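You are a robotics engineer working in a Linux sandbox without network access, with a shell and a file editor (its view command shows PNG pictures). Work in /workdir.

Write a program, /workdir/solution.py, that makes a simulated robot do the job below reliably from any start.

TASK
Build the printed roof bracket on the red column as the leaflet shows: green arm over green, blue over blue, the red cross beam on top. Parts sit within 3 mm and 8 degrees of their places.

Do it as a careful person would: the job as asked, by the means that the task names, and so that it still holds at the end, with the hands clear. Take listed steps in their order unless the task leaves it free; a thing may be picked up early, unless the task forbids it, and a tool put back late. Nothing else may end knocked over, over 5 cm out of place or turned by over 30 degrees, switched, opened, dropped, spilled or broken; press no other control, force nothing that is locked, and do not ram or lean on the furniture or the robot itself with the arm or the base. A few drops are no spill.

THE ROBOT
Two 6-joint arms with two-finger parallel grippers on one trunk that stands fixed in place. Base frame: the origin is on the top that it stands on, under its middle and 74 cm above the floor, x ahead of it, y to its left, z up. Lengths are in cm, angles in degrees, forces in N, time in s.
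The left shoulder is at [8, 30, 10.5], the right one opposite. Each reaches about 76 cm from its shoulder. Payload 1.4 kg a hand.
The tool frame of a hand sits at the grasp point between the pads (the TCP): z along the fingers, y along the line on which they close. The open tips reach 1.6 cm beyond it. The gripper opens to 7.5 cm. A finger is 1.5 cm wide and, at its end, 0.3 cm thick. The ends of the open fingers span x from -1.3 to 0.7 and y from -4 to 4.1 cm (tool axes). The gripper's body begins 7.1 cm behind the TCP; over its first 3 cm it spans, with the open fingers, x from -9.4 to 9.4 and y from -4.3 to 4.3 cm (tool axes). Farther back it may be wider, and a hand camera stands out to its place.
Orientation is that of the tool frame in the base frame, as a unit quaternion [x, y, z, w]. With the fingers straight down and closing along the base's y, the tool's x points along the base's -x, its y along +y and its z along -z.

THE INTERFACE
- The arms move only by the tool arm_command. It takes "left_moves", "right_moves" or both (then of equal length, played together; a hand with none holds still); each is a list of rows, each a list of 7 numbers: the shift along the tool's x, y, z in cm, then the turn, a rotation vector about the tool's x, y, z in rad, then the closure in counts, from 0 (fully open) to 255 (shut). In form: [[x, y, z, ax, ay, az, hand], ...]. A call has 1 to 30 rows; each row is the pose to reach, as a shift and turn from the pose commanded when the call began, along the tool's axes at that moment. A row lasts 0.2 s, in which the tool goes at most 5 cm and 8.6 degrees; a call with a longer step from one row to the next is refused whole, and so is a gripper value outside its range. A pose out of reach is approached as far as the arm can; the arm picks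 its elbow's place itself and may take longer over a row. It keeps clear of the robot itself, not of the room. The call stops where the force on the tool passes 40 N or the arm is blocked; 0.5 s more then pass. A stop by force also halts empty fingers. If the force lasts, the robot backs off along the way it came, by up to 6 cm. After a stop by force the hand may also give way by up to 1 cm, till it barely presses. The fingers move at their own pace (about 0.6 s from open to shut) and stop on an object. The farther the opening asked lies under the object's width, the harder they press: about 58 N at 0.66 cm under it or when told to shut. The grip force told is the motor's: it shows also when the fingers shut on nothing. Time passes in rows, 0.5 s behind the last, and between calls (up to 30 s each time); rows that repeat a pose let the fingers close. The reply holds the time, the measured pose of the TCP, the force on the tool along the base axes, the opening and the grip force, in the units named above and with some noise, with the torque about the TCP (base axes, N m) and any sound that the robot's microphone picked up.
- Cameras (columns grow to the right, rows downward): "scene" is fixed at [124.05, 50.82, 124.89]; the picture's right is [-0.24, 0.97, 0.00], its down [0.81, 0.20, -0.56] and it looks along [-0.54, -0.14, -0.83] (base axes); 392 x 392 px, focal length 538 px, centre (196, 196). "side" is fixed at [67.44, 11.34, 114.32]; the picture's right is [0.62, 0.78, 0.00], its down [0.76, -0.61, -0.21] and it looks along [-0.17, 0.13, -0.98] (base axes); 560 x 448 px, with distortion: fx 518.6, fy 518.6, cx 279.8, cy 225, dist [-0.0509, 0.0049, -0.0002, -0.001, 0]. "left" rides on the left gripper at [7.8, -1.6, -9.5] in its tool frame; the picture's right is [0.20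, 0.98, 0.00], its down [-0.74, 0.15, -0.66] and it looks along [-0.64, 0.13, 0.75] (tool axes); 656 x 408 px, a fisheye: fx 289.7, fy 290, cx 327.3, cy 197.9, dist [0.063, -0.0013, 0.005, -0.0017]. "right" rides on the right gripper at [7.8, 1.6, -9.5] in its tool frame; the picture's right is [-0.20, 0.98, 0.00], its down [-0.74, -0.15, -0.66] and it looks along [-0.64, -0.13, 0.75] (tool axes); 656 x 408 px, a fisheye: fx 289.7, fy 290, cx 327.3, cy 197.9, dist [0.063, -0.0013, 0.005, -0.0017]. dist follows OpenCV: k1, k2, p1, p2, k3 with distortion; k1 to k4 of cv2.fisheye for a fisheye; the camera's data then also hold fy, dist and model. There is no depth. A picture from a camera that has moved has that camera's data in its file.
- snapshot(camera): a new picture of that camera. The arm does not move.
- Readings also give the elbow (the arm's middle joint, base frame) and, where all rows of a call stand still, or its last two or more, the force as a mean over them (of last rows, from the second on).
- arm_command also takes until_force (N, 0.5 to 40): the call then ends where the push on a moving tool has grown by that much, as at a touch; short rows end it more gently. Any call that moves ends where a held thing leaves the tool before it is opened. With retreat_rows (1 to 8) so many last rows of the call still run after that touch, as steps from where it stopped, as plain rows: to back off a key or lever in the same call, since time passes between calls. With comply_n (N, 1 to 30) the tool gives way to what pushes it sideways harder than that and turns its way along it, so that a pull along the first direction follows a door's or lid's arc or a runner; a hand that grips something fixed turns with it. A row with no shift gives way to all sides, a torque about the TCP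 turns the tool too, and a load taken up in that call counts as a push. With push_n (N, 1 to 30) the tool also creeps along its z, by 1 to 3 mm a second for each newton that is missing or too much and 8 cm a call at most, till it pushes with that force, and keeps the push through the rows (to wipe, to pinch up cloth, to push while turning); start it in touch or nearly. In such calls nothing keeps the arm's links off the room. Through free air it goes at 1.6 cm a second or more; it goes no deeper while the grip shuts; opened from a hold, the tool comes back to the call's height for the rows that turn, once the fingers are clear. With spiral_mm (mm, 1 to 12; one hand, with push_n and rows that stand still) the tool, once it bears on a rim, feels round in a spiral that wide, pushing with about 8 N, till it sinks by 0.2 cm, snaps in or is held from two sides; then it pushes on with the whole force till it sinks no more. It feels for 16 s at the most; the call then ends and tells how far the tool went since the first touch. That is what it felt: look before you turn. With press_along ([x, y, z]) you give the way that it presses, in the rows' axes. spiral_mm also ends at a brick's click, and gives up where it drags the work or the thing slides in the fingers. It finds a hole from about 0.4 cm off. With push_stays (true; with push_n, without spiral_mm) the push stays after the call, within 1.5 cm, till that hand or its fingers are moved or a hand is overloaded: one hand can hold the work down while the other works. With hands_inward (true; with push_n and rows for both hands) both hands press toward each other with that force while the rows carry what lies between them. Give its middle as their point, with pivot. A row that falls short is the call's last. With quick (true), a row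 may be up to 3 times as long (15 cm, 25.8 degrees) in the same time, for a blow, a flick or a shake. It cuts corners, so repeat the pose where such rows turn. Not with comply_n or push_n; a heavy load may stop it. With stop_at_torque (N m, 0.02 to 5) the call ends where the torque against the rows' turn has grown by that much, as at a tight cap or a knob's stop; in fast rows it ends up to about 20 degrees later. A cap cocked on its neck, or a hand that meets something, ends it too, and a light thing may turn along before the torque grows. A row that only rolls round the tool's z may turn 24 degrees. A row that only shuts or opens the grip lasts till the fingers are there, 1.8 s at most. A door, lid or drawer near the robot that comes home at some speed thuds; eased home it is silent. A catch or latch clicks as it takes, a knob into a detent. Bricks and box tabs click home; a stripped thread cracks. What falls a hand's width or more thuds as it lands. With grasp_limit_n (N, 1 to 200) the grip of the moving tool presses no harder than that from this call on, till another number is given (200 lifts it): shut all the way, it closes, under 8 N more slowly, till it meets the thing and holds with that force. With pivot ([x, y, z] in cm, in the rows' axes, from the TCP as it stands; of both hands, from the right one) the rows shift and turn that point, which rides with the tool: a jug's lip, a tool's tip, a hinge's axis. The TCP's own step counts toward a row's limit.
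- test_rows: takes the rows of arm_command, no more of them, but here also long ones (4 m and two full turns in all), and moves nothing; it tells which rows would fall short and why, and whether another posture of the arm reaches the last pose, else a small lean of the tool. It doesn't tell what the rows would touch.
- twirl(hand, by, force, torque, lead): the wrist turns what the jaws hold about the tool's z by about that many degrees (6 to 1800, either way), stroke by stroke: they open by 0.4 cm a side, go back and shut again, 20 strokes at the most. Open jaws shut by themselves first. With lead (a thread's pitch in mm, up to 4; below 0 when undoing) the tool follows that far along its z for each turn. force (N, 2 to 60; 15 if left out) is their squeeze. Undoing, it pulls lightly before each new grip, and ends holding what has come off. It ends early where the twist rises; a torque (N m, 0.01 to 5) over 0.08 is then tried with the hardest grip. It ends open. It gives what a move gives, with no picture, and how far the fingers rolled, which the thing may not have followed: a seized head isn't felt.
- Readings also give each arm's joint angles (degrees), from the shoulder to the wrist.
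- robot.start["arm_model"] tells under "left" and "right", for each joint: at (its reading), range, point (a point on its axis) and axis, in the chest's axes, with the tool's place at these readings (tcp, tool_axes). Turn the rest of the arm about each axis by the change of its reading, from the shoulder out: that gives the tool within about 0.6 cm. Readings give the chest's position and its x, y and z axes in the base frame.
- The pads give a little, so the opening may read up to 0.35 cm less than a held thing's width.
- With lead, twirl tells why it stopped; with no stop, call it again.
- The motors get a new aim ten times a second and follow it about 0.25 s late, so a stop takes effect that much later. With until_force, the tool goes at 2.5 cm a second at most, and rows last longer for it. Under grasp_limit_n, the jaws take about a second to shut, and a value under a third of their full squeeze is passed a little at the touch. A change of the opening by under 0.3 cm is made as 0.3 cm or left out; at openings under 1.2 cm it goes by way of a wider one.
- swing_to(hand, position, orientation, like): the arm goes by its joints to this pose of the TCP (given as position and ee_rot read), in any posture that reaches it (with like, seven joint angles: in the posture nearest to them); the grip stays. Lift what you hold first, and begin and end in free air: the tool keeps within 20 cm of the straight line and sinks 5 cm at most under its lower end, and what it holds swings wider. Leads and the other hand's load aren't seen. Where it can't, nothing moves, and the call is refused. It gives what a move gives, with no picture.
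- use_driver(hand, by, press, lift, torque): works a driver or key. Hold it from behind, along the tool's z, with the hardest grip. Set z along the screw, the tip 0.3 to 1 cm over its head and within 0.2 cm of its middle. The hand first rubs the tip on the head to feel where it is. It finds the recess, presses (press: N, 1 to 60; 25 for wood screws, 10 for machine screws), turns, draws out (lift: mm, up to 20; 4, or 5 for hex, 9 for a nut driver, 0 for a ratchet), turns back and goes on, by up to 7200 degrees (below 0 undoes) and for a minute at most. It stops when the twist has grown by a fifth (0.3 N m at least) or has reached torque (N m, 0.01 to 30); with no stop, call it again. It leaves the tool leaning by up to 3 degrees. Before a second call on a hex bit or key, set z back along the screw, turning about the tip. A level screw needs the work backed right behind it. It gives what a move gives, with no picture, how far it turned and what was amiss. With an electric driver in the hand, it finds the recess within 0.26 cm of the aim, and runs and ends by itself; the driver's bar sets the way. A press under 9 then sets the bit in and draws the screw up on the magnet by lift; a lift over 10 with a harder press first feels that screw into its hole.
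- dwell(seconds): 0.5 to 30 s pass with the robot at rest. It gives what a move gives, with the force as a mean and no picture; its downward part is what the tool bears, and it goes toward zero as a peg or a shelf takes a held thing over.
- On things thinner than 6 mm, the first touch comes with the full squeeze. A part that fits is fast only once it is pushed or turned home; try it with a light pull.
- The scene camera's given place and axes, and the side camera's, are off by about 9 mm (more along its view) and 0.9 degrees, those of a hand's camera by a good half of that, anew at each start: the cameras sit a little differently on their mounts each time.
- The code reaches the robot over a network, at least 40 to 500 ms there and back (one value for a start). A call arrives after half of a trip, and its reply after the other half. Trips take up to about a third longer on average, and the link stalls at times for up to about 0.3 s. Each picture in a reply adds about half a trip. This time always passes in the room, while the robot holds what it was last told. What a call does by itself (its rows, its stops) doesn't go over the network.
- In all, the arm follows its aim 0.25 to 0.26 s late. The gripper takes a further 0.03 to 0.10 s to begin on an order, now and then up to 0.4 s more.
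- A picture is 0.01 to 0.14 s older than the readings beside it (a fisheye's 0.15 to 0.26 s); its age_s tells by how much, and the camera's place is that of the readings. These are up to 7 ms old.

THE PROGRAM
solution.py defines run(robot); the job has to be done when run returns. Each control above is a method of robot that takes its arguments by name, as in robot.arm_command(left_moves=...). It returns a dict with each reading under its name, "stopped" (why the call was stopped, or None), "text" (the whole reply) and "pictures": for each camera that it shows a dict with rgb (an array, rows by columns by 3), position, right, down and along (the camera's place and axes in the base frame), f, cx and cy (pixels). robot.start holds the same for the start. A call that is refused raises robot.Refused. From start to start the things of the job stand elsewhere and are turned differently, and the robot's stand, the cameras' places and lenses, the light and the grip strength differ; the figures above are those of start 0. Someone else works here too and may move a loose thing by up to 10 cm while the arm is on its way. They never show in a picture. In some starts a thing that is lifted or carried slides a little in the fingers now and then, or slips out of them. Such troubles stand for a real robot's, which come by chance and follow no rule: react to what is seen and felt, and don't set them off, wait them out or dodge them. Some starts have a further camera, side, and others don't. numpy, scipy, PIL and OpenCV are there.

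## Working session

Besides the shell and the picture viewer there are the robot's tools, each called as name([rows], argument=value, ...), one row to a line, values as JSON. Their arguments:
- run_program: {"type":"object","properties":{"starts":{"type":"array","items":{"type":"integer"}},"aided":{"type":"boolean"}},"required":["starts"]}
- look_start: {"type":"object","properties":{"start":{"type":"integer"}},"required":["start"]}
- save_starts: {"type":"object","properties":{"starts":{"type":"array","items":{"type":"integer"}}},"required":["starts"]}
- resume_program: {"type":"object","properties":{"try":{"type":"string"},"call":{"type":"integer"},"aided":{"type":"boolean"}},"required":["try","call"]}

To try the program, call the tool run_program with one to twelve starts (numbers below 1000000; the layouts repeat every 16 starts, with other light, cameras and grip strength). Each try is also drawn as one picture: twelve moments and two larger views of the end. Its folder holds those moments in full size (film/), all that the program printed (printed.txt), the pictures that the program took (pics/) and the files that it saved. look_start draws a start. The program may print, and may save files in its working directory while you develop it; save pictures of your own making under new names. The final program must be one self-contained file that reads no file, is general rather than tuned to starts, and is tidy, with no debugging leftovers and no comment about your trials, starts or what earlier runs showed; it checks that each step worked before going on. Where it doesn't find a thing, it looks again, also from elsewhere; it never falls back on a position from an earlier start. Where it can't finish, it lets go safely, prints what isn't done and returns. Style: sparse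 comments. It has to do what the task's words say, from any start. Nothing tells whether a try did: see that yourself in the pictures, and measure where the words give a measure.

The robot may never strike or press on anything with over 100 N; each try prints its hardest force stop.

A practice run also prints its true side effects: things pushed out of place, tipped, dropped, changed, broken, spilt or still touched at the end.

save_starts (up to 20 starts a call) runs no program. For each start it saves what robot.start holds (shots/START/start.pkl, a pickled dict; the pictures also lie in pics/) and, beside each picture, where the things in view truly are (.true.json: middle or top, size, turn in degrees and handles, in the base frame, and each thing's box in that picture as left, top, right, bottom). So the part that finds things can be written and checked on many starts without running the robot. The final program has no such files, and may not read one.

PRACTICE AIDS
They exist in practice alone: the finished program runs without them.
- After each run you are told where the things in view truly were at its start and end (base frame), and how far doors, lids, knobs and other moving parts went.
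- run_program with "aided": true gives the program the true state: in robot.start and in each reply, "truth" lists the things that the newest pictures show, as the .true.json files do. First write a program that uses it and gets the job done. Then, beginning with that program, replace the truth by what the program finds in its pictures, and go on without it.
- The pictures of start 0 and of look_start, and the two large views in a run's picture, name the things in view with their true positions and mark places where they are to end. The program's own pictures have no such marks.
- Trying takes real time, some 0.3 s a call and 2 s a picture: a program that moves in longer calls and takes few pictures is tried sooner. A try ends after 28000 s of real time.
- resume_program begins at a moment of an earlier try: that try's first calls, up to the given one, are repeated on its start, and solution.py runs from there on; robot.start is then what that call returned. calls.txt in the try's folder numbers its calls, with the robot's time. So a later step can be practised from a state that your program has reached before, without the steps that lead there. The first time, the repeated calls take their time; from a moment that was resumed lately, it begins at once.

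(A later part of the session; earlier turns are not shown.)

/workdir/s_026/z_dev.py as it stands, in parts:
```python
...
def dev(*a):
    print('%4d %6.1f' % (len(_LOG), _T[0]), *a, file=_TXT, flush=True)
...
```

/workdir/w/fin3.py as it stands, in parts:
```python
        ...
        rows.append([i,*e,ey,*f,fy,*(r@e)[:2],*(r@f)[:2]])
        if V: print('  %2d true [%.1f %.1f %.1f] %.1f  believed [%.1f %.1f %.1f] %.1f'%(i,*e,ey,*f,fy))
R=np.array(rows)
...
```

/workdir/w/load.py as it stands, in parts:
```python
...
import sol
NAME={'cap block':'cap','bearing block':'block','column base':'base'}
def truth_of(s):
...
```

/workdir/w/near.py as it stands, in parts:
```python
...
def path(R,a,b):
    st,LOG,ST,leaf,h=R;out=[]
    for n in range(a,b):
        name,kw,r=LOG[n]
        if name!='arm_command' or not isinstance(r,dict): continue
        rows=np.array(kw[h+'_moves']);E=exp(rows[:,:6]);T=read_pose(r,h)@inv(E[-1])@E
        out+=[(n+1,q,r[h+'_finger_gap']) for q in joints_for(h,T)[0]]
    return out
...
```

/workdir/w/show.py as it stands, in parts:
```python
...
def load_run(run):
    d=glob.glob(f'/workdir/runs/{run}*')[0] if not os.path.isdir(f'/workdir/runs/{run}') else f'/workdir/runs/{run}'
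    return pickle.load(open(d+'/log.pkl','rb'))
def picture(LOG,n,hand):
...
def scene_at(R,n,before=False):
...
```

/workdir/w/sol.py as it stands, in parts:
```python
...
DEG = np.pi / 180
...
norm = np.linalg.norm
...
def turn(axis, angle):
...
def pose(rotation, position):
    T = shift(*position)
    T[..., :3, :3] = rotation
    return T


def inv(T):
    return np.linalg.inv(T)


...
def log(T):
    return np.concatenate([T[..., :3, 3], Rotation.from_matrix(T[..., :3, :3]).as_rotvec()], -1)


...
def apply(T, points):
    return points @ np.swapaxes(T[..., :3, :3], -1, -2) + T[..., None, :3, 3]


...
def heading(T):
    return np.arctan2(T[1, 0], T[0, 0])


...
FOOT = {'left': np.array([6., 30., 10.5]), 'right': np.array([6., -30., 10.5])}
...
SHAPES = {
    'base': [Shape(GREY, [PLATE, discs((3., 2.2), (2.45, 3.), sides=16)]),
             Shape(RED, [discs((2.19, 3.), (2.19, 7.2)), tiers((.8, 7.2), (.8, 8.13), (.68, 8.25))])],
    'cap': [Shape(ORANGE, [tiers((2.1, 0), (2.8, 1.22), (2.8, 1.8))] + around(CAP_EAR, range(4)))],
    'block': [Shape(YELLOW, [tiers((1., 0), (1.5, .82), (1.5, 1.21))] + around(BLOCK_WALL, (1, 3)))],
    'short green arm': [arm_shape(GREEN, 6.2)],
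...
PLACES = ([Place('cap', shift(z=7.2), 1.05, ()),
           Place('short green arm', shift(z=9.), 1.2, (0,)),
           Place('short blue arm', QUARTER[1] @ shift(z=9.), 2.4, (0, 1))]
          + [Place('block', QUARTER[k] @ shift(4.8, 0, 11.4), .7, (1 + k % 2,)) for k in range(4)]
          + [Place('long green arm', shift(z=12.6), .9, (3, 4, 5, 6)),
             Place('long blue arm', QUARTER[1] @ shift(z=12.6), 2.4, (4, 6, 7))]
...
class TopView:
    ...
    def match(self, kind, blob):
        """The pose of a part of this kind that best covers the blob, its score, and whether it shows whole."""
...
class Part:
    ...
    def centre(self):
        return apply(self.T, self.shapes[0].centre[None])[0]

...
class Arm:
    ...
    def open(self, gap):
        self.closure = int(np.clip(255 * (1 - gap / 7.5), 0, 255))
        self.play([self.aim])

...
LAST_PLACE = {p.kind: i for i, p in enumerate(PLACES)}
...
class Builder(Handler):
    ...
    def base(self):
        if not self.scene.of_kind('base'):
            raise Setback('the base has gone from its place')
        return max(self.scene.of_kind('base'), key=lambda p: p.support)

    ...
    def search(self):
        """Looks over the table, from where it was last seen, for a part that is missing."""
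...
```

```bash
cd /workdir && cat s/d_room.py
```

```text
# ---------------------------------------------------------------- keeping clear

def balls(radius, xs, ys, zs):
    return np.pad(box(xs, ys, zs), ((0, 0), (0, 1)), constant_values=radius)


def finger_balls():
    rows = [balls(1.5, np.linspace(-8.2, -.3, 7), [1.3], [-5.6])]
    for z in (1.45, 1.1, .7, .25, -.3, -1, -1.8, -2.7, -3.6):
        front, back, inner, outer = (np.interp(-z, -FINGER_SECTIONS[:, 0], FINGER_SECTIONS[:, k]) for k in (1, 2, 3, 4))
        r = (outer - inner) / 2
        rows.append(balls(r, np.linspace(front - r, back + r, 4 if z > .5 else 6), [inner + r], [z]))
    return np.vstack(rows)


# The arm as balls (x, y, z, radius) in the frames of its links, and one finger.
LINK_BALLS = [np.vstack([balls(2.9, [0], [0], np.arange(8, 24, 1.5)), balls(4, [0], [0], [UPPER])]),
              balls(3.5, np.linspace(5, FORE, 10), [0], [FORE_RISE]),
              balls(3.6, [0, 3, 6], [0], [-WRIST, -3.5]),
              np.vstack([balls(1.8, np.linspace(-8, -.5, 5), np.linspace(-2.9, 2.9, 4), [-8.6]),
                         balls(3.3, [-4.4], [0], [-11.5, -14, -16.6]), balls(1.5, [1.5, 3.5], [0], [-10.3])])]
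CAMERA_BALLS = np.array([[8.4, 1.7, -10.3, 1.9], [5.8, 1.2, -10.3, 1.5]])
FINGER_BALLS = finger_balls()
FAR = 3.
TOWER = np.array([0, -5, 68, 86, 0, 0]) * DEG
Solid = namedtuple('Solid', 'shape T padding', defaults=[0.])
Load = namedtuple('Load', 'kind T')


def within_limits(q):
    return np.clip(q, np.maximum(LOWEST + DEG, (-9, -9, STRAIGHT + 10 * DEG, -9, -9, -9)), HIGHEST - DEG)


def solids_of(kind, T, padding=0.):
    return [Solid(shape, T, padding) for shape in SHAPES[kind]]


class Room:
    """Tells how far the arm and its load stay from everything else, and finds ways through."""

    def __init__(self, scene, idle_hand, idle_q):
        self.scene, self.random, self.failures = scene, np.random.default_rng(0), []
        self.hand_balls = np.vstack([LINK_BALLS[3], CAMERA_BALLS * (1, np.sign(scene.mount[1, 3]), 1, 1)])
        idle = np.vstack([apply(T, b[:, :3]) for T, b in zip(links(idle_hand, idle_q), LINK_BALLS)]
                         + [FOOT[idle_hand], links(idle_hand, idle_q)[3][:3, 3]])
        foot = shift(*FOOT[scene.hand][:2])
        pieces = [(idle[:, None] + box((-6, 6), (-5, 5), (-4, 4))).reshape(-1, 3),
                  discs((4.6, 0), (4.6, 9), sides=12), discs((4.6, 9), (5.3, 20), (6.3, 40), (6.3, 90), sides=12),
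                  apply(foot, box((-4.5, 4.5), (-10.5, 10.5), (0, 1.5))), apply(foot, discs((4.5, 0), (4.5, 7), sides=8))]
        self.robot = [Solid(Shape(OTHER, [piece], step=9), np.eye(4)) for piece in pieces]
        self.stray_base = Shape(OTHER, [discs((19, 0), (19, 2.2), (12, 8.3), sides=12)], step=9)
        self.stray_part = Shape(OTHER, [discs((19, 0), (19, 2.5), sides=12)], step=9)

    def solids(self, without=()):
        scene = self.scene
        solids = self.robot + [s for p in scene.parts if p is not scene.held and p not in without
                               for s in solids_of(p.kind, p.T)]
        if scene.leaflet is not None:
            solids.append(Solid(LEAFLET, scene.leaflet))
        return solids + [Solid(self.stray_base if kind == 'base' else self.stray_part, shift(*scene.last_seen[kind][:2]))
                         for kind in scene.missing() if kind in scene.last_seen and (kind == 'base' or not scene.held)]

    def gaps(self, q, opening, solids, load=None):
        """For each posture the free distance, up to FAR, to each solid, to the arm itself and to the table."""
        frames = self.scene.links(q)
        half = np.broadcast_to(opening, len(q)) / 2
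        groups = list(zip(frames, LINK_BALLS[:3] + [self.hand_balls]))
        groups += [(frames[3] @ shift(y=side * half), FINGER_BALLS * (1, side, 1, 1)) for side in (-1, 1)]
        if load:
            shape = SHAPES[load.kind][0]
            groups.append((frames[3] @ load.T, np.pad(shape.points[::8], ((0, 0), (0, 1)), constant_values=.1)))
        free = np.full((len(q), len(solids) + 2), FAR)
        limits = np.array([(c.min(0), c.max(0)) for s in solids for c in [apply(s.T, s.shape.corners)]]).reshape(-1, 2, 3)
        for k, (frame, spheres) in enumerate(groups):
            P, r = apply(frame, spheres[:, :3]), spheres[:, 3]
            reach = r.max() + FAR
            near = ((P.min(1)[:, None] - reach < limits[:, 1]) & (P.max(1)[:, None] + reach > limits[:, 0])).all(2)
            for i in np.flatnonzero(near.any(0)):
                rows = np.flatnonzero(near[:, i])
                n, m = np.nonzero(norm(P[rows] - np.clip(P[rows], *limits[i]), axis=2) < r + FAR)
                shape, T, padding = solids[i]
                np.minimum.at(free[:, i], rows[n], shape.distance(apply(inv(T), P[rows[n], m])) - r[m] - padding)
            if k > 1:
                local = apply(inv(frames[0]), P)
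                beside = norm(local - np.clip(local, 0, (0, 0, UPPER)), axis=2) - r - 4.5
                free[:, -2] = np.minimum(free[:, -2], beside.min(1))
            free[:, -1] = np.minimum(free[:, -1], (P[..., 2] - r).min(1))
        return free

    def apart(self, a, b):
        """A rough measure of how far the hand travels between postures."""
        weights = np.array([25, 20, 15, 12, 12, 9])
        return distance(links(self.scene.hand, a)[3], links(self.scene.hand, b)[3]) + .5 * norm((a - b) * weights, axis=-1)

    def stations(self, start, goal, count):
        random, ends = self.random, self.scene.tool(np.array([start, goal]))
        above = shift(z=np.array([1.5, 3, 5, 8, 12]))[:, None] @ ends
        moves = random.normal(size=(count, 6)) * random.uniform(.2, 1, (count, 1)) * (6, 6, 6, .3, .3, .3)
        around_ends = [shift(*m[:2], abs(m[2])) @ ends[i % 2] @ exp(m * (0, 0, 0, 1, 1, 1)) for i, m in enumerate(moves)]
        q, slack = self.scene.joints_for(np.concatenate([above.reshape(-1, 4, 4), around_ends]))
        between = start + (goal - start) * np.clip(random.uniform(-.15, 1.15, (count, 1)), 0, 1)
        between += (TOWER - between) * (0, 1, 1, 1, 1, 0) * random.uniform(0, 1, (count, 1)) ** 1.5
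        between += random.normal(size=(count, 6)) * random.uniform(0, 1, (count, 1)) * np.array([8, 8, 10, 14, 12, 12]) * DEG
        return np.vstack([q[slack > DEG], within_limits(between)])

    def thread(self, ends, clear):
        """Stations through narrow places: trees of free legs grow from both ends until they meet."""
        nodes, ways, random = ends, [[0], [1]], self.random
        for side in [0, 1] * 20:
            mine, others = ([i for i, way in enumerate(ways) if way[0] == s] for s in (side, 1 - side))
            joins = others[-3:] + list(random.choice(others, 3))
            nearby = nodes[random.choice(mine[-40:], 40)] + random.normal(size=(40, 6)) * np.array([8, 10, 14, 18, 20, 25]) * DEG
            targets = np.vstack([nodes[joins], within_limits(nearby), self.stations(*ends, 4)[-4:]])
            lengths = self.apart(targets[:, None], nodes[mine])
            origins, lengths = np.array(mine)[lengths.argmin(1)], lengths.min(1) + 1e-6
            legs, done, alive = targets - nodes[origins], np.zeros(len(targets)), np.arange(len(targets))
            while len(alive):
                onward = np.minimum(1, done[alive] + 1.2 / lengths[alive])
                free = clear(nodes[origins[alive]] + onward[:, None] * legs[alive])
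                done[alive[free]] = onward[free]
                alive = alive[free & (onward < 1)]
            for k, join in enumerate(joins):
                if done[k] == 1:
                    return nodes[ways[origins[k]][1:] + ways[join][1:]]
            grown = np.flatnonzero(done * lengths > 2)
            ways += [ways[origins[k]] + [len(ways) + n] for n, k in enumerate(grown)]
            nodes = np.vstack([nodes, nodes[origins[grown]] + .8 * done[grown, None] * legs[grown]])
        return nodes[:0]

    def route(self, start, goal, opening, load=None):
        """Straight legs in joint space, each as postures with their free distances."""
        solids, ends, table = self.solids(), np.array([start, goal]), self.scene.table
        tight = self.gaps(ends, opening, solids, load)

        def inland(q):
            return table.lookup(table.room, (self.scene.tool(q) @ load.T)[:, :3, 3]) if load else np.full(len(q), 9.)

        def check(q, extra=0.):
            free = self.gaps(q, opening, solids, load)
            away = self.apart(q[:, None], ends)[..., None]
            needed = np.minimum(margin, (tight - .15 + margin / 15 * away).min(1))
            over_table = inland(q) >= np.minimum(5 * (margin - 1), (inland(ends) - 1 + away[..., 0] / 10).min(1))
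            return (free >= needed + extra).all(1) & over_table, free.min(1)

        for count, margin in ((30, 1.8), (50, 1.8), (0, 1.8), (0, 1.3), (0, .8)):
            nodes = self.stations(start, goal, count) if count else self.thread(ends, lambda q: check(q, .1)[0])
            nodes = np.vstack([ends, nodes[check(nodes)[0]]])
            cost, legs = self.apart(nodes[:, None], nodes) + 2, {}
            for _ in range(2 * count or 400):
                before = dijkstra(cost, indices=0, return_predecessors=True)[1]
                if before[1] < 0:
                    break
                way = [1]
                while way[0]:
                    way.insert(0, before[way[0]])
                for i, j in zip(way, way[1:]):
                    if (i, j) not in legs:
                        q = np.linspace(nodes[i], nodes[j], 3 + int(cost[i, j] / 1.5))
                        clear, free = check(q)
                        if not clear.all():
                            cost[i, j] = cost[j, i] = np.inf
                            break
                        legs[i, j] = q, free
                else:
                    return [legs[leg] for leg in zip(way, way[1:])]
        self.failures.append(goal)
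        raise Setback('no free way')


# ---------------------------------------------------------------- grasps

PAD_MIDDLE = np.array([-.4, 0, .7])
PAD = np.array([[x, 0, z] for z in np.arange(1.5, -1, -.2) for x in np.arange(.4, max(-1.9, z - 2.2), -.2)])
WIDTH = {kind: 1.74 if kind == 'cross beam' else 2 * shapes[-1].high[1] for kind, shapes in SHAPES.items()}
SPARE, LIFT = .8, 3.5


def span(kind, grasps):
    """How wide the part is between the fingers in each grasp."""
    widths = np.array([.8, WIDTH[kind], 2.41] if 'arm' in kind else [WIDTH[kind]] * 3)
    return widths[np.abs(grasps[..., :3, 1]).argmax(-1)]


def grasp_table(kind, frames, middle=PAD_MIDDLE, least=.6):
    """Tool poses, in the part's frame, that close along the y of the frames, and how well each holds the part."""
    poses = (np.array(frames)[:, None] @ turn(Y, np.arange(0, 360, 7.5) * DEG) @ DOWN @ shift(*-middle)).reshape(-1, 4, 4)
    pads = apply(poses @ shift(y=span(kind, poses) / 2 - .05), PAD)
    touch = SHAPES[kind][-1].distance(pads.reshape(-1, 3)).reshape(len(poses), -1) < 0
    area = touch.sum(1) * .04
    centre = (apply(poses, PAD) * touch[..., None]).sum(1) / touch.sum(1, keepdims=True).clip(1)
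    merits = np.minimum(area, 2.6) / 1.3 - .15 * norm(centre[:, :2], axis=1) * (span(kind, poses) > 1)
    return poses[area > least], merits[area > least]


def usual_grasps(kind):
    half = int(SHAPES[kind][0].high[0])
    along = {'base': [0], 'block': [0], 'cap': [-1.6, 0, 1.6]}.get(kind, np.arange(1 - half, half, 1 if half < 7 else 1.5))
    heights = {'base': (5, 5.8), 'block': (1.15, 1.4, 1.65), 'cap': (1.7, 2.1)}.get(kind, (1.25, 1.55, 1.85))
    return grasp_table(kind, [side @ shift(x, 0, z) for side in QUARTER[:1 + (kind == 'block')] for x in along for z in heights])


def tumbled_grasps(kind):
    """Grasps of a part that lies otherwise than upright. An arm on its side can only be set upright by a peg."""
    if 'arm' not in kind:
        across, heights = ((-.7, -.35, 0, .35, .7), (.6, .9, 1.3)) if kind == 'block' else ((-1.6, 0, 1.6), (1.2, 1.7, 2.1))
        return grasp_table(kind, [side @ shift(x, 0, z) for side in QUARTER[:1 + (kind == 'block')] for x in across for z in heights])
    peg = SHAPES[kind][0].high[0] - PEG_INSET
    body = grasp_table(kind, [shift(x, y, 1.2) @ turn(X, angle) for x in (-2.8, 2.8)
                              for y, angle in ((-.4, np.pi / 2), (.4, np.pi / 2), (0, 0))])
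    pegs = grasp_table(kind, [shift(x, y, z) @ QUARTER[1] for x in (-peg, peg) for y in (-.36, -.18, 0, .18, .36)
                              for z in (2.95, 3.02, 3.1)], np.array([0, 0, 1.6]), .15)
    return np.concatenate([body[0], pegs[0]]), np.r_[body[1], 12 * np.minimum(pegs[1] - .3, 0)]


GRASPS = {kind: usual_grasps(kind) for kind in SHAPES}
TUMBLED_GRASPS = {kind: GRASPS[kind] if kind in ('base', 'cross beam') else tumbled_grasps(kind) for kind in GRASPS}


def grasps_at(kind, T):
    return (GRASPS if T[2, 2] > .8 else TUMBLED_GRASPS)[kind]


def twins(kind):
    return np.array(QUARTER[::4 // FOLDS[kind]])


def spare_for(skew):
    return SPARE + 1.8 * abs(skew)


def skewed(kind, grasps, angle):
    """Grasps of an upright part with one finger higher than the other. The closing fingers tip the part to suit."""
    frames = shift(z=1.5) @ turn(Z, np.arctan2(-grasps[:, 0, 1], grasps[:, 1, 1]))
    rise = (WIDTH[kind] + spare_for(angle)) / 2 * abs(np.sin(angle))
    return shift(z=rise) @ frames @ turn(X, angle) @ inv(frames) @ grasps


def rate(room, kind, T, grasps, solids, ease=0., spare=SPARE):
    """How well each grasp suits the part at this pose (-inf: not at all), and the turn of the part that suits best."""
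    tools = T @ twins(kind)[:, None] @ grasps
    score = np.full(tools.shape[:2], -np.inf)
    index = np.argwhere(tools[..., 2, 2] < -.4)
    lifted = shift(z=np.linspace(0, LIFT, 4))[:, None] @ tools[tuple(index.T)]
    q, slack = room.scene.joints_for(lifted)
    slack = slack.min(0) / DEG
    alive, free = np.flatnonzero(slack > 2 - 10 * ease), np.full(len(index), FAR)
    widths = span(kind, grasps)[index[:, 1]]
    for postures in q:
        if len(alive):
            gaps = room.gaps(postures[alive], widths[alive] + spare, solids + solids_of(kind, T)) + ease
            gaps[:, -3] += .25 * (widths[alive] < 1)
            free[alive] = np.minimum(free[alive], np.delete(gaps, (-3, -1), 1).min(1))
            alive = alive[(gaps.min(1) > .2) & (gaps[:, -3] > .3) & (gaps[:, -1] > .28)]
    lean = np.arcsin(-lifted[0, alive, 2, 0]) / (45 * DEG)
    failed = sum(np.exp(-room.apart(q[:, alive], posture).min(0) / 4) for posture in room.failures[-6:])
    score[tuple(index[alive].T)] = (np.minimum(free[alive], 1.2) + np.minimum(slack[alive] / 8, 1)
                                    - .6 * (lean - .1) ** 2 - .7 * failed - 2.2)
    return score.max(0), twins(kind)[score.argmax(0)]


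SHUT_TIPS = np.array([[x, side * np.interp(z, (-2, 0, 1.6), (1., .53, .2)), z] for side in (-1, 1)
                      for z in np.arange(1.6, -1.5, -.25) for x in np.linspace(.5, max(-3.5, z - 2.1), 9)])
PRESS = .8


def drags(room, part):
    """Tool poses in which the flat of the shut fingers bears on the part's top, where it does, and their merits."""
    scene, centre, shape = room.scene, part.centre(), part.shapes[0]
    out = centre - FOOT[scene.hand]
    frame = shift(*centre[:2], apply(part.T, shape.corners)[:, 2].max()) @ turn(Z, np.arctan2(out[1], out[0]))
    ahead, aside, swing, pitch, roll = np.array(list(itertools.product(
        np.arange(.8, 4.4, .5), np.arange(-1.5, 1.6, .5), (-24, -12, 0, 12, 24), range(38, 75, 4),
        (-110, -100, -90, -80, -70, 70, 80, 90, 100, 110)))).T
    tools = (frame @ shift(ahead, aside) @ turn(Z, swing * DEG) @ turn(Y, -pitch * DEG) @ DOWN @ turn(Z, roll * DEG)
             @ shift(z=-1.6))
    slack = scene.joints_for(tools)[1]
    keep = room.random.permutation(np.flatnonzero(slack > 0))[:4000]
    tools, sky = tools[keep], apply(inv(part.T), centre[None] + (0, 0, 1000))[0]
    sight = apply(inv(part.T) @ tools, SHUT_TIPS) - sky
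    drops = shape.cast(sky, unit(sight).reshape(-1, 3)).reshape(sight.shape[:2]) - norm(sight, axis=2)
    first, drop = drops.argmin(1), np.minimum(drops.min(1), 9)
    tools = shift(z=-drop) @ tools
    touch = (apply(tools, SHUT_TIPS[first, None])[:, 0] - centre) * (1, 1, 0)
    slack = scene.joints_for(shift(z=np.array([[-PRESS], [0], [2.5]])) @ tools)[1].min(0) / DEG
    on_flat = 1.6 - SHUT_TIPS[first, 2]
    # The part can't tip sideways if the flat is close above it on both sides of its middle.
    across, close = apply(inv(frame) @ tools, SHUT_TIPS)[..., 1], drops < drop[:, None] + .35
    cover = np.minimum(np.where(close, across, -3).max(1), np.where(close, -across, -3).max(1))
    merits = (.8 * np.minimum(on_flat, .8) + .4 * np.minimum(on_flat, 2) + 1.2 * np.minimum(cover, 1.3)
              - .01 * np.abs(np.abs(roll[keep]) - 90) - .015 * pitch[keep] + .05 * np.minimum(slack, 10))
    usable = (drop < 9) & (norm(touch, axis=1) > .7) & (slack > 0)
    return tools[usable], touch[usable], merits[usable]
```

```bash
cd /workdir/w && cat tile.py; ls ../runs/026_start63/pics | grep png | awk -F_ '$1>=420 && $1<=600' | tr '\n' ' '; awk '$1>=435 && $1<=508' ../runs/026_start63/dev.txt | cut -c1-120
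```

```text
import sys,cv2,numpy as np
# tile.py out cols scale files...
out,cols,sc=sys.argv[1],int(sys.argv[2]),float(sys.argv[3])
ims=[]
for f in sys.argv[4:]:
    im=cv2.resize(cv2.imread(f),None,fx=sc,fy=sc,interpolation=cv2.INTER_CUBIC if sc>1 else cv2.INTER_AREA)
    cv2.putText(im,f.split('/')[-1][:-4],(4,14),0,.5,(0,255,255),1);ims.append(im)
H=max(i.shape[0] for i in ims);W=max(i.shape[1] for i in ims)
ims=[np.pad(i,((0,H-i.shape[0]),(0,W-i.shape[1]),(0,0))) for i in ims]
while len(ims)%cols: ims.append(np.zeros_like(ims[0]))
cv2.imwrite(out,np.vstack([np.hstack(ims[i:i+cols]) for i in range(0,len(ims),cols)]))
421_left.png 429_scene.png 430_left.png 434_left.png 440_left.png 447_left.png 449_scene.png 451_left.png 457_left.png 465_scene.png 466_left.png 470_left.png 481_left.png 486_scene.png 487_left.png 491_left.png 506_left.png 511_scene.png 512_left.png 519_left.png 521_scene.png 523_left.png 527_left.png 533_scene.png 534_left.png 536_scene.png 537_left.png 546_scene.png 547_left.png 549_scene.png 550_left.png 557_left.png 559_scene.png 561_left.png 565_left.png 572_scene.png 573_left.png 577_left.png 586_left.png 592_left.png 595_scene.png 597_left.png  435  695.2   look n=15 held 0.82/28 [-1.3 0.0 -0.9 -0.2 1.1 0.1] B:0.69/29
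 438  699.3     home 0.07 [0.0 -0.0 0.4 -0.1 -0.1 0.0]
 439  701.0     glide [0.5 0.8 1.0 -0.1 0.0 0.0]
 440  702.2     glide [-0.1 0.5 1.1 -0.1 -0.2 0.0]
 443  705.1     home 0.94 [0.1 -0.6 -0.2 0.1 0.2 -0.2]
 444  706.9     glide [1.9 -1.2 1.8 -0.3 0.1 -0.2]
 445  708.1     glide [2.1 -1.3 2.7 -0.4 -0.3 -0.2]
 446  708.1     tipped 0.08
 447  709.8     glide [2.2 -1.4 4.7 -0.6 -0.5 -0.2]
 448  716.4 WIGGLE long blue arm [2.2 -2.5 5.6 0.0 0.0 0.0]
 448  716.4 SETBACK the long blue arm does not go in
 449  718.5 PUT [47.93 28.7  12.66] tilt 0
 450  720.0     travel 1 free 1.5 [-0.08 -0.09  0.39  0.1   0.26  0.05]
 452  720.0   look n=15 held 0.76/25 [-1.2 0.0 -0.6 -0.3 1.2 0.2] B:0.67/27
 453  722.8     glide [-0.7 1.2 -3.0 0.2 0.8 0.1]
 454  724.2     glide [-0.1 0.3 0.5 0.1 0.0 0.0]
 455  725.5     glide [0.2 0.2 -1.4 0.1 0.2 0.1]
 456  725.5   look n=15 held 0.85/26 [-1.7 0.2 -0.3 -0.2 1.5 0.3] B:0.59/29
 464  734.6     home 0.27 [-0.1 0.1 1.9 0.1 -0.2 -0.1]
 465  736.4     glide [0.5 0.1 -1.0 0.0 0.2 -0.1]
 468  739.3     home 0.96 [0.4 -0.7 -0.5 0.1 -0.0 -0.1]
 469  741.1     glide [0.0 -1.1 2.6 0.2 -0.4 -0.2]
 470  742.3     glide [0.5 -0.4 3.5 0.2 -0.6 -0.1]
 471  742.3     tipped 0.05
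 472  743.8     glide [1.3 -1.0 4.0 0.0 -0.8 -0.2]
 473  750.4 WIGGLE long blue arm [0.7 -1.5 5.1 0.0 0.0 0.0]
 473  750.4 SETBACK the long blue arm does not go in
 474  752.5 PUT [25.66 16.39  0.  ] tilt 0
 475  757.7     travel 2 free 1.9 [ 0.91  0.32  0.16 -0.05 -0.99 -1.09]
 477  757.7   look n=15 held 0.85/27 [-2.0 0.2 0.4 -0.2 2.3 0.4]
 478  760.4     glide [-1.1 1.6 -0.6 0.2 0.8 -0.2]
 479  761.7     glide [0.3 -0.0 0.3 -0.1 0.0 0.3]
 480  763.1     glide [-0.2 -1.2 0.3 -0.0 -0.5 -0.0]
 481  764.5     glide [2.7 -2.3 2.4 -0.4 -0.9 -0.1]
 484  768.2   look n=15 
 484  768.2 PICK long blue arm [26.03 16.06 -0.01] grasp [-9.7   0.    1.96] lean 30 [-61. -36. 153.  40.  25.  48.]
 485  770.5     travel 1 free 3.0 [ 0.45  0.14 -0.45  0.35 -0.43 -0.38]
 488  771.5   look n=15  B:0.69/16
 489  774.0     glide [0.2 0.1 0.1 0.1 0.0 0.2]
 489  774.0     home 0.27 [0.2 0.1 0.1 0.1 0.0 0.2]
 490  775.8     glide [-0.0 -0.6 0.1 0.2 0.0 0.1]
 491  777.4     glide [1.0 -0.4 1.2 -0.4 -0.2 0.0]
 492  777.4   look n=15 
 493  779.0     glide [-0.6 -0.2 -0.6 0.0 -0.0 -0.0]
 494  780.0     home 0.19 [-0.0 0.1 -0.6 0.0 -0.0 0.1]
 496  784.8   gap 1.75
 496  784.8 PUT [48.36 28.9  12.66] tilt 0
 497  789.3     travel 2 free 2.2 [ 0.02 -0.25  0.8   1.13 -0.83  0.  ]
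 499  789.3   look n=15 held 0.00/99 [0.0 -0.0 0.0 -0.0 -0.0 -0.0] B3:0.00/99 LB:0.00/99 LG7:0.00/99
 499  789.3 SETBACK the long blue arm cannot be put there as it is held
 499  789.3 PUT [31.63 19.43  0.  ] tilt 0
 500  797.1     travel 3 free 1.8 [ 0.1  -0.54 -0.3   0.3  -1.37 -0.12]
 502  797.1   look n=15 held 0.00/99 [0.0 -0.0 0.0 -0.0 -0.0 -0.0] P:0.67/160 B:0.47/19 LB:0.00/99 LG7:0.17/41
 503  800.5     glide [2.1 -3.3 4.9 -1.3 -0.8 0.3]
 504  801.9     glide [2.4 -1.9 6.2 -1.0 -0.7 0.3]
 505  803.2     glide [2.0 -2.3 9.6 -0.8 -1.0 0.1]
 506  804.6     glide [2.0 -2.0 12.3 -0.7 -0.9 0.3]
 507  805.4 STOPPED stopped in row 1 (left hand): the force on the tool passed its limit at 63 N (the readings are from 
 507  805.4 SETBACK stopped in row 1 (left hand): the force on the tool passed its limit at 63 N (the readings are from 
 508  807.6 PUT [48.21 28.94 12.66] tilt 0
```

```bash
cd /workdir/w && P=../runs/026_start63/pics; python tile.py a.png 3 .7 $P/430_left.png $P/434_left.png $P/440_left.png $P/447_left.png $P/451_left.png $P/457_left.png $P/466_left.png $P/470_left.png $P/481_left.png; ls $P | grep png | awk -F_ '$1>=330 && $1<=430' | tr '\n' ' '
```

```text
333_scene.png 334_left.png 338_left.png 348_left.png 352_left.png 355_scene.png 357_left.png 361_left.png 368_scene.png 369_left.png 373_left.png 377_left.png 382_left.png 384_scene.png 386_left.png 391_left.png 396_scene.png 397_left.png 401_left.png 407_left.png 411_left.png 414_scene.png 416_left.png 421_left.png 429_scene.png 430_left.png 
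```

View /workdir/w/a.png

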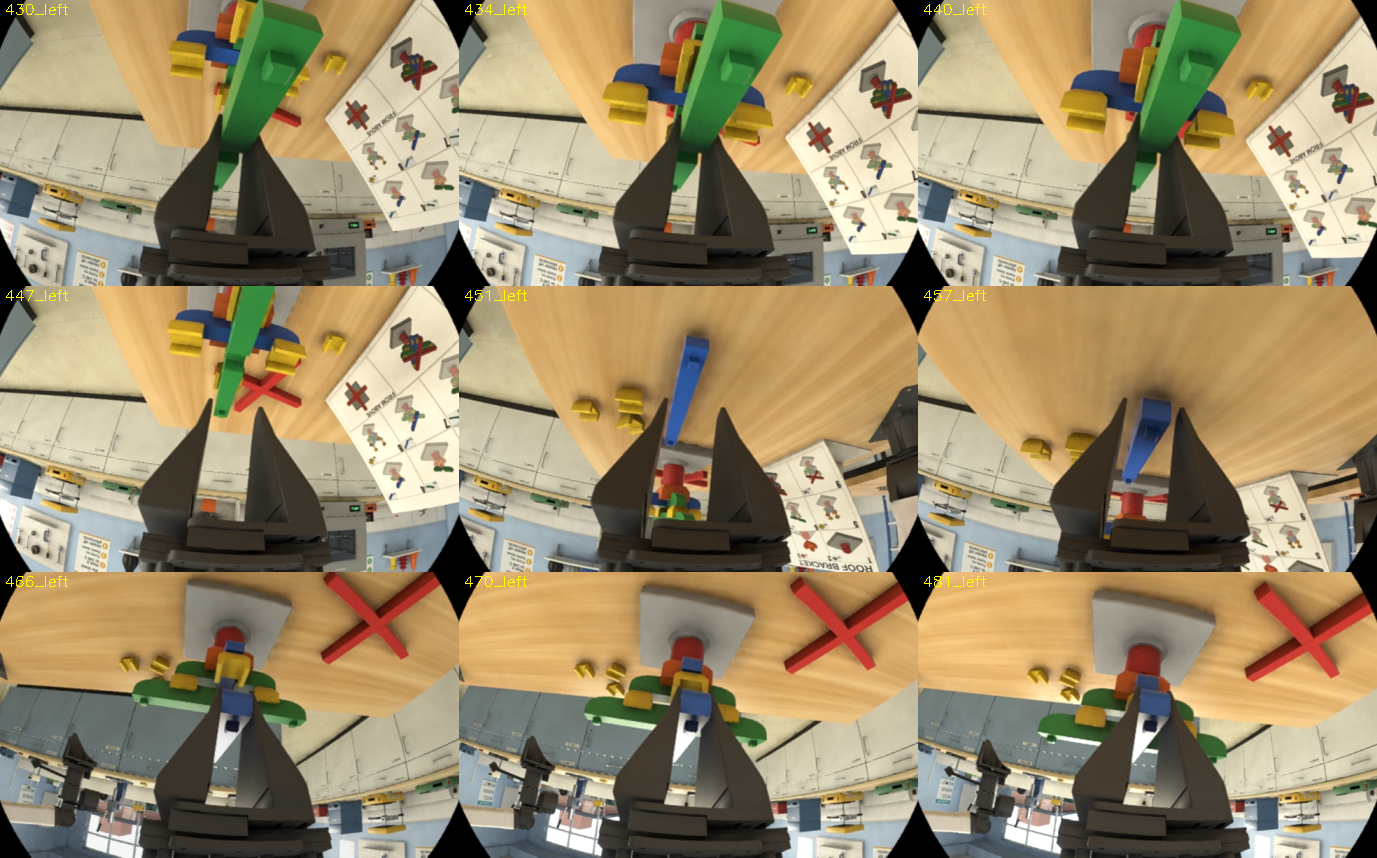

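```bash
cd /workdir/w && cat load.py && cat > ins.py <<'EOF'
# statistics of insertions: grasp, samples, believed-true error in the part's frame, outcome
from show import *
import re
kinds=sys.argv[1].split(',')
for d in sorted(glob.glob('/workdir/runs/0*')):
    if not os.path.exists(d+'/log.pkl') or int(d.split('/')[-1][:3])<int(sys.argv[2]) or not os.path.exists(d+'/dev.txt'): continue
    R=load_run(d.split('/')[-1]);st,LOG,ST,leaf,h=R
    ev=[(int(l.split()[0]),l) for l in open(d+'/dev.txt') if re.match(r' *\d+ +[\d.]+ ',l)]
    for n,q,gap,err,parts in ST:
        held=[p for p in parts if p[3]];base=[p for p in parts if p[0]=='base']
        tr=LOG[n-1][2].get('truth') if isinstance(LOG[n-1][2],dict) else None
        if not held or not base or not tr: continue
        k=held[0][0];short=''.join(w[0] for w in k.split()[:2]).upper()
        if short not in kinds: continue
        sc,q,gap=scene_at(R,n);T=sc.tool(q)@held[0][1];B=base[0][1]
        c=apply(T,SHAPES[k][0].centre[None])[0]
        i=LAST_PLACE[k]
        if norm(c[:2]-B[:2,3])>2 or T[2,3]>PLACES[i].pose[2,3]+PLACES[i].depth+.8: continue
        t=[x for x in tr if NAME.get(x['name'],x['name'])==k];tb=[x for x in tr if x['name']=='column base']
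        if not t or not tb: continue
        t=t[0];tb=tb[0]
        th=heading(B)-tb['yaw']*DEG;th=(th+np.pi/4)%(np.pi/2)-np.pi/4
        dd=np.array(t['centre'])-[*tb['centre'][:2],0];dd=turn(Z,th)[:3,:3]@dd
        e=(c-B[:3,3]*(1,1,0))-dd
        tool=sc.tool(q);e=turn(Z,-heading(tool))[:3,:3]@e
        out=next((l for m,l in ev if m>n and re.search('PLACED|SETBACK',l)),'')
        wig=sum(1 for m,l in ev if n<m<=int(out.split()[0]) and 'WIGGLE' in l) if out else 0
        look=next(l for m,l in ev if m==n and 'look' in l)
        g=inv(held[0][1]);ctool=apply(held[0][1],SHAPES[k][0].centre[None])[0]
        print(d.split('/')[-1].replace('_start','/'),n,short,'r%.0f'%norm(B[:2,3]-FOOT[h][:2]),'ahead %5.1f'%(np.sign(ctool[0])*abs(g[0,3])),'lean %3.0f'%(np.arcsin(-tool[2,0])/DEG),re.search(r'held (\S+)',look)[1],'[%.1f %.1f %.1f]'%tuple(10*e),'w%d'%wig,'JAM' if 'not go' in out else '' if 'PLACED' in out else out[12:50].strip())
EOF
python ins.py LB 17
```

```text
import sys,time,pickle,json,glob,os
import numpy as np
np.set_printoptions(precision=2,suppress=True,linewidth=190)
SRC=''.join(open(f).read() for f in sorted(glob.glob('/workdir/s/[a-y]_*.py')))
if open('/workdir/w/sol.py').read()!=SRC:
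    with open('/workdir/w/sol%d.tmp'%os.getpid(),'w') as _f: _f.write(SRC)
    os.replace(_f.name,'/workdir/w/sol.py')
sys.path.insert(0,'/workdir/w')
from sol import *
import sol
NAME={'cap block':'cap','bearing block':'block','column base':'base'}
def truth_of(s):
    out={}
    for f in glob.glob(f'/workdir/shots/{s%16}/pics/*.true.json')+glob.glob(f'/workdir/shots/{s%16+16}/pics/*.true.json'):
        for x in json.load(open(f))['things']: out[(x['name'],tuple(x['centre']))]=x
    return [(NAME.get(x['name'],x['name']),shift(*x['centre'][:2])@turn(Z,x['yaw']*DEG)) for x in out.values()]
def overlay(view,sc,q,gap,s=1.5,extra=[]):
    im=cv2.resize(np.clip(view.image,0,255).astype(np.uint8)[:,:,::-1],None,fx=s,fy=s,interpolation=cv2.INTER_CUBIC)
    b=sc.bodies(q,gap)+extra;e,c=view.outline(b,[i for i,x in enumerate(b) if x.part is not None])
    if len(c):
        off,ok=view.fine_border(e,c,1.5);ok=(ok&(np.abs(off)<1)).any(0)
        for (x,y),k in zip(view.project(e.rays),ok): cv2.circle(im,(int((x+.5)*s*16-8),int((y+.5)*s*16-8)),12,(255,255,255) if k else (255,0,255),-1,cv2.LINE_AA,4)
    return im
def sheet(ims,cols,out='/workdir/w/a.png'):
    ims=list(ims)
    while len(ims)%cols: ims.append(np.zeros_like(ims[0]))
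    cv2.imwrite(out,np.vstack([np.hstack(ims[i:i+cols]) for i in range(0,len(ims),cols)]))
def compare(sc,s):
    tr=[t for t in truth_of(s) if t[0]!='leaflet'];pairs=[]
    for p in sc.parts:
        c=[T for k,T in tr if k==p.kind];T=min(c,key=lambda T:distance(T,p.T));pairs.append((p,T))
    A=np.array([p.T[:2,3] for p,T in pairs]);B=np.array([T[:2,3] for p,T in pairs]);ok=norm(A-B,axis=1)<6
    a,b=A[ok]-A[ok].mean(0),B[ok]-B[ok].mean(0);th=np.arctan2((a[:,0]*b[:,1]-a[:,1]*b[:,0]).sum(),(a*b).sum())
    G=shift(*B[ok].mean(0))@turn(Z,th)@shift(*-A[ok].mean(0))
    return G,[(p.kind,*np.round(np.array(misfit(p.kind,G@p.T,T))/[1,DEG],1).tolist(),p.lead) for p,T in pairs]
023/34 681 LB r40 ahead  -9.8 lean  31 0.88/24 [0.4 0.3 -0.0] w0 
023/37 527 LB r40 ahead  -9.7 lean  24 0.96/28 [2.9 -0.0 0.5] w0 
023/46 467 LB r39 ahead  -9.6 lean  17 0.96/24 [2.0 -1.4 -0.5] w0 
024/38 466 LB r40 ahead   8.4 lean  38 0.90/122 [-0.2 1.0 1.2] w0 
024/40 429 LB r39 ahead  -9.6 lean  23 0.95/20 [1.6 -0.2 1.9] w1 JAM
024/40 447 LB r39 ahead  -9.6 lean  23 1.00/19 [1.7 -0.7 1.3] w0 
024/41 544 LB r42 ahead  -9.7 lean  31 0.96/24 [1.0 -0.3 -0.3] w1 
024/42 365 LB r43 ahead  -9.7 lean  31 1.00/19 [1.4 -1.2 1.3] w0 
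024/43 355 LB r30 ahead  -9.5 lean  15 1.00/20 [-0.2 -0.9 0.8] w0 
024/44 444 LB r41 ahead   9.0 lean -23 1.00/104 [-1.1 -0.2 1.1] w0 
024/47 521 LB r42 ahead  -9.7 lean  31 1.00/22 [0.4 0.0 1.4] w0 
024/51 414 LB r26 ahead  -9.6 lean  15 1.00/20 [2.0 0.1 2.1] w1 JAM
024/51 433 LB r26 ahead  -9.6 lean  15 1.00/19 [2.4 0.1 1.4] w0 
025/44 490 LB r41 ahead   9.0 lean -23 0.99/104 [-0.2 0.9 5.5] w1 JAM
025/44 510 LB r41 ahead   9.1 lean -25 1.00/104 [-0.6 0.6 4.9] w0 
025/45 512 LB r36 ahead  -9.6 lean  16 0.96/26 [0.6 0.2 0.9] w0 
025/48 552 LB r39 ahead  -9.7 lean  24 0.80/30 [1.7 -0.6 3.6] w0 
025/49 509 LB r39 ahead  -9.6 lean  15 1.00/23 [0.2 0.4 1.7] w0 
025/50 674 LB r40 ahead  -9.7 lean  30 0.92/24 [0.4 -0.1 0.5] w0 
025/52 579 LB r39 ahead  -9.7 lean  31 0.78/18 [1.5 1.0 0.6] w1 
025/53 581 LB r40 ahead  -9.7 lean  24 1.00/26 [0.8 -1.2 0.2] w0 
025/54 465 LB r40 ahead   6.8 lean  38 0.91/120 [1.1 1.1 1.2] w1 
025/55 490 LB r44 ahead   8.8 lean -21 0.96/113 [-1.4 -0.1 0.5] w0 
025/56 541 LB r43 ahead  -9.7 lean  24 1.00/24 [2.2 -0.2 0.6] w1 
026/57 619 LB r41 ahead   6.8 lean  38 0.89/117 [0.8 -0.7 0.4] w0 
026/58 350 LB r43 ahead  -9.8 lean  31 0.89/19 [0.7 -1.1 0.1] w0 
026/59 348 LB r30 ahead  -9.8 lean  14 1.00/16 [-4.2 0.2 -2.8] w1 JAM
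026/59 364 LB r30 ahead  -9.8 lean  14 1.00/17 [-4.3 0.4 -2.2] w1 JAM
026/59 439 LB r30 ahead  -9.6 lean  16 0.85/26 [-0.5 -0.3 9.8] w0 SETBACK right hand out of reach, appro
026/59 504 LB r30 ahead  -3.6 lean  15 1.00/82 [0.3 -0.2 0.2] w1 JAM
026/59 526 LB r30 ahead  -3.6 lean  15 1.00/76 [0.4 -0.1 0.7] w1 JAM
026/59 717 LB r30 ahead  -9.6 lean  16 1.00/23 [0.4 -0.5 -0.2] w1 
026/59 761 LB r30 ahead   8.4 lean  23 0.98/107 [-0.1 0.2 0.6] w0 
026/59 802 LB r30 ahead   8.5 lean  23 0.97/113 [-0.1 -0.1 0.3] w0 
026/59 848 LB r30 ahead   8.3 lean  30 0.97/120 [-0.6 -1.0 0.4] w0 
026/59 895 LB r30 ahead   8.4 lean  22 0.99/113 [0.5 -0.5 0.1] w0 
026/59 933 LB r30 ahead   8.5 lean  16 0.99/111 [-0.4 -0.3 0.8] w0 
026/59 984 LB r30 ahead   8.4 lean  22 0.99/112 [0.2 -0.1 0.3] w0 
026/59 1032 LB r30 ahead   8.4 lean  23 1.00/114 [0.6 -0.1 0.6] w0 
026/59 1075 LB r30 ahead   8.4 lean  23 0.99/113 [0.9 -0.9 0.8] w0 
026/59 1116 LB r30 ahead   8.4 lean  23 0.98/111 [0.5 -0.2 0.9] w0 
026/59 1161 LB r30 ahead   8.3 lean  23 0.89/112 [-1.0 0.4 -2.8] w0 
026/59 1204 LB r30 ahead   8.4 lean  23 0.98/114 [0.4 -0.9 0.8] w0 
026/59 1250 LB r30 ahead   7.8 lean  23 0.99/111 [-5.8 1.1 -3.0] w1 JAM
026/60 482 LB r41 ahead  -9.7 lean  30 0.88/26 [1.1 0.6 0.8] w0 
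026/61 386 LB r36 ahead  -9.6 lean  16 1.00/25 [0.4 0.1 -0.0] w0 
026/62 455 LB r39 ahead  -9.6 lean  16 0.93/27 [-0.3 -0.8 0.0] w1 JAM
026/62 470 LB r39 ahead  -9.7 lean  16 0.97/29 [-0.3 -0.6 -0.1] w0 
026/64 430 LB r39 ahead  -9.7 lean  24 0.97/31 [0.6 -0.9 -1.3] w1 JAM
026/64 446 LB r39 ahead  -9.7 lean  24 0.97/31 [0.4 -0.8 -1.0] w0 
026/65 504 LB r38 ahead  -9.6 lean  15 1.00/20 [0.4 -0.5 0.7] w0 
026/72 453 LB r39 ahead  -9.7 lean  24 0.96/27 [1.3 0.1 0.1] w0 
```

```bash
cd /workdir/w && python ins.py SB 24 | awk '{print}' ; python ins.py LG,CB 25 | sort -k3,3 -s
```

```text
024/38 276 SB r40 ahead   4.6 lean  -0 0.97/117 [-0.8 -0.4 0.3] w0 
024/40 240 SB r39 ahead  -5.6 lean   8 0.95/19 [0.3 -0.5 -0.2] w0 
024/41 344 SB r42 ahead   4.4 lean  22 1.00/111 [0.6 0.6 0.7] w0 
024/42 143 SB r43 ahead  -5.6 lean  23 0.94/16 [1.5 -1.2 1.8] w0 
024/43 159 SB r30 ahead   4.5 lean   6 0.99/121 [-0.4 -0.4 0.5] w0 
024/44 243 SB r41 ahead   4.7 lean  -8 0.98/111 [-0.6 -1.0 -0.4] w0 
024/47 315 SB r42 ahead   4.4 lean  25 0.82/109 [-0.3 -0.3 0.5] w0 
024/51 205 SB r26 ahead  -5.5 lean   8 1.00/20 [1.8 0.3 1.6] w0 
025/44 262 SB r41 ahead  -5.6 lean  16 0.92/26 [0.4 0.3 1.0] w0 
025/45 320 SB r37 ahead  -5.5 lean   8 1.00/22 [0.9 -0.1 1.2] w0 
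025/48 347 SB r39 ahead   4.4 lean  23 0.97/115 [0.0 0.2 1.0] w0 
025/49 303 SB r39 ahead   4.5 lean  15 0.91/99 [1.1 0.3 1.2] w0 
025/50 337 SB r40 ahead  -5.7 lean  17 1.00/24 [1.8 0.0 0.4] w1 JAM
025/50 359 SB r40 ahead  -5.7 lean  17 1.00/23 [2.2 -0.6 0.2] w1 JAM
025/50 396 SB r40 ahead  -5.6 lean  16 1.00/26 [1.2 0.3 0.8] w1 JAM
025/50 418 SB r40 ahead  -5.6 lean  16 1.00/27 [1.8 -0.1 0.6] w2 JAM
025/50 458 SB r40 ahead  -5.8 lean  18 1.00/22 [1.3 -0.6 1.5] w1 JAM
025/50 477 SB r40 ahead  -5.8 lean  18 1.00/21 [1.5 -0.2 1.2] w0 
025/52 379 SB r39 ahead   4.6 lean  -0 0.96/121 [-0.3 -1.0 0.3] w0 
025/53 381 SB r40 ahead  -5.6 lean  16 0.84/25 [0.5 -0.7 1.1] w0 
025/54 271 SB r40 ahead   4.4 lean  23 0.98/107 [0.9 0.2 1.1] w0 
025/56 329 SB r43 ahead  -5.7 lean  17 0.95/21 [1.9 -0.8 0.9] w0 
026/57 334 SB r41 ahead   4.5 lean  24 0.94/111 [3.0 -0.7 -0.6] w1 JAM
026/57 355 SB r41 ahead   4.5 lean  25 0.93/108 [3.4 -1.0 -0.7] w1 JAM
026/57 394 SB r41 ahead   4.4 lean  22 0.97/108 [1.0 -0.4 0.6] w1 JAM
026/57 415 SB r41 ahead   4.4 lean  23 0.99/112 [0.7 -0.8 0.1] w1 
026/58 130 SB r43 ahead   4.5 lean  18 0.97/120 [0.9 -0.3 0.6] w0 
026/59 153 SB r30 ahead   4.4 lean   6 0.95/115 [-0.7 -0.4 -0.2] w0 
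026/60 262 SB r41 ahead  -5.7 lean  17 0.95/20 [0.1 -0.5 -0.7] w0 
026/61 214 SB r36 ahead  -5.6 lean   8 1.00/20 [-0.1 0.2 -0.2] w0 
026/62 256 SB r39 ahead  -5.5 lean   7 0.93/27 [0.1 -0.2 0.6] w0 
026/64 251 SB r39 ahead   4.5 lean  23 0.94/111 [0.5 -0.2 0.9] w0 
026/65 307 SB r38 ahead  -5.5 lean   7 1.00/18 [1.1 -0.1 0.6] w0 
026/72 260 SB r39 ahead  -5.6 lean   9 0.95/22 [-0.1 0.1 0.1] w0 
025/44 683 CB r41 ahead  -3.7 lean  30 0.99/323 [-0.0 -0.1 0.1] w0 
025/45 688 CB r37 ahead   2.3 lean  23 0.90/376 [1.0 0.0 0.6] w0 
025/48 716 CB r39 ahead  -0.0 lean  30 0.99/339 [0.7 -0.5 0.7] w0 
025/49 688 CB r39 ahead  -3.9 lean  50 0.97/249 [-0.9 -1.9 0.3] w0 
025/50 839 CB r40 ahead  -3.8 lean  34 0.96/327 [-0.4 -0.5 0.8] w0 
025/52 737 CB r39 ahead  -3.7 lean  38 0.95/293 [0.3 -0.4 0.5] w0 
025/53 754 CB r40 ahead  -3.8 lean  38 0.94/298 [0.4 0.4 1.1] w0 
025/54 670 CB r40 ahead  -3.6 lean  30 0.97/318 [0.0 -0.9 1.0] w0 
025/55 645 CB r44 ahead  -0.0 lean  30 0.96/318 [-0.2 -0.0 1.8] w0 
025/56 708 CB r43 ahead  -5.2 lean  46 0.69/254 [2.1 0.0 0.4] w0 
026/57 779 CB r41 ahead  -0.0 lean  23 0.99/294 [-0.2 -0.7 1.2] w1 
026/58 550 CB r43 ahead  -0.0 lean  45 0.99/214 [-1.0 -0.0 0.7] w0 
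026/60 649 CB r41 ahead  -3.6 lean  30 1.00/323 [0.5 -0.4 0.3] w0 
026/61 552 CB r36 ahead   0.0 lean  24 0.99/374 [0.6 -0.1 0.8] w0 
026/62 747 CB r39 ahead  -5.2 lean  45 0.96/214 [-0.1 -0.2 0.7] w0 
026/64 612 CB r39 ahead  -0.0 lean  23 0.99/325 [-0.5 -0.0 1.2] w0 
026/65 686 CB r38 ahead  -3.6 lean  31 0.99/309 [1.5 -0.1 0.5] w0 
026/72 618 CB r39 ahead  -3.7 lean  38 0.95/318 [-0.1 0.0 0.2] w0 
025/44 452 LG r41 ahead  -2.1 lean  22 0.98/85 [0.4 -0.2 -0.3] w0 
025/45 484 LG r36 ahead  -2.1 lean  23 0.99/112 [0.4 0.7 2.2] w0 
025/48 518 LG r39 ahead   1.0 lean  21 1.00/95 [1.3 -0.9 0.8] w0 
025/49 477 LG r39 ahead  -2.0 lean  23 0.97/103 [0.5 -1.2 1.2] w0 
025/50 638 LG r40 ahead   1.1 lean  20 0.99/94 [2.3 -0.1 1.8] w0 
025/52 549 LG r39 ahead  -1.9 lean  15 0.98/89 [2.0 -0.2 1.0] w0 
025/53 546 LG r40 ahead  -2.1 lean  22 0.99/115 [1.1 -1.4 1.3] w0 
025/54 434 LG r40 ahead   0.9 lean  15 0.99/81 [0.7 -1.0 0.8] w0 
025/55 450 LG r44 ahead  -2.1 lean  22 0.99/112 [1.8 0.1 1.3] w0 
025/56 512 LG r43 ahead   0.9 lean  27 0.94/77 [1.0 -1.4 0.7] w0 
026/57 583 LG r41 ahead  -2.1 lean  23 1.00/99 [0.7 -1.4 0.5] w0 
026/58 314 LG r43 ahead   0.8 lean  30 0.94/106 [0.0 -0.0 -0.2] w0 
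026/59 316 LG r30 ahead   1.0 lean  21 1.00/69 [0.8 -0.3 0.3] w0 
026/59 688 LG r30 ahead  -2.3 lean  22 0.96/93 [-0.3 0.1 0.3] w0 
026/60 455 LG r41 ahead   0.9 lean  23 1.00/90 [1.1 -0.1 0.7] w0 
026/61 358 LG r36 ahead   0.9 lean  23 1.00/88 [-0.2 -0.2 0.4] w0 
026/62 427 LG r39 ahead  -2.1 lean  23 0.97/127 [-0.3 -0.2 0.8] w0 
026/64 398 LG r39 ahead  -1.9 lean  16 0.96/104 [-2.2 -0.6 0.0] w0 
026/65 474 LG r38 ahead  -2.1 lean  23 0.97/111 [0.4 -0.8 0.6] w0 
026/72 418 LG r39 ahead  -2.1 lean  15 1.00/73 [-0.5 -0.1 0.2] w0 
```

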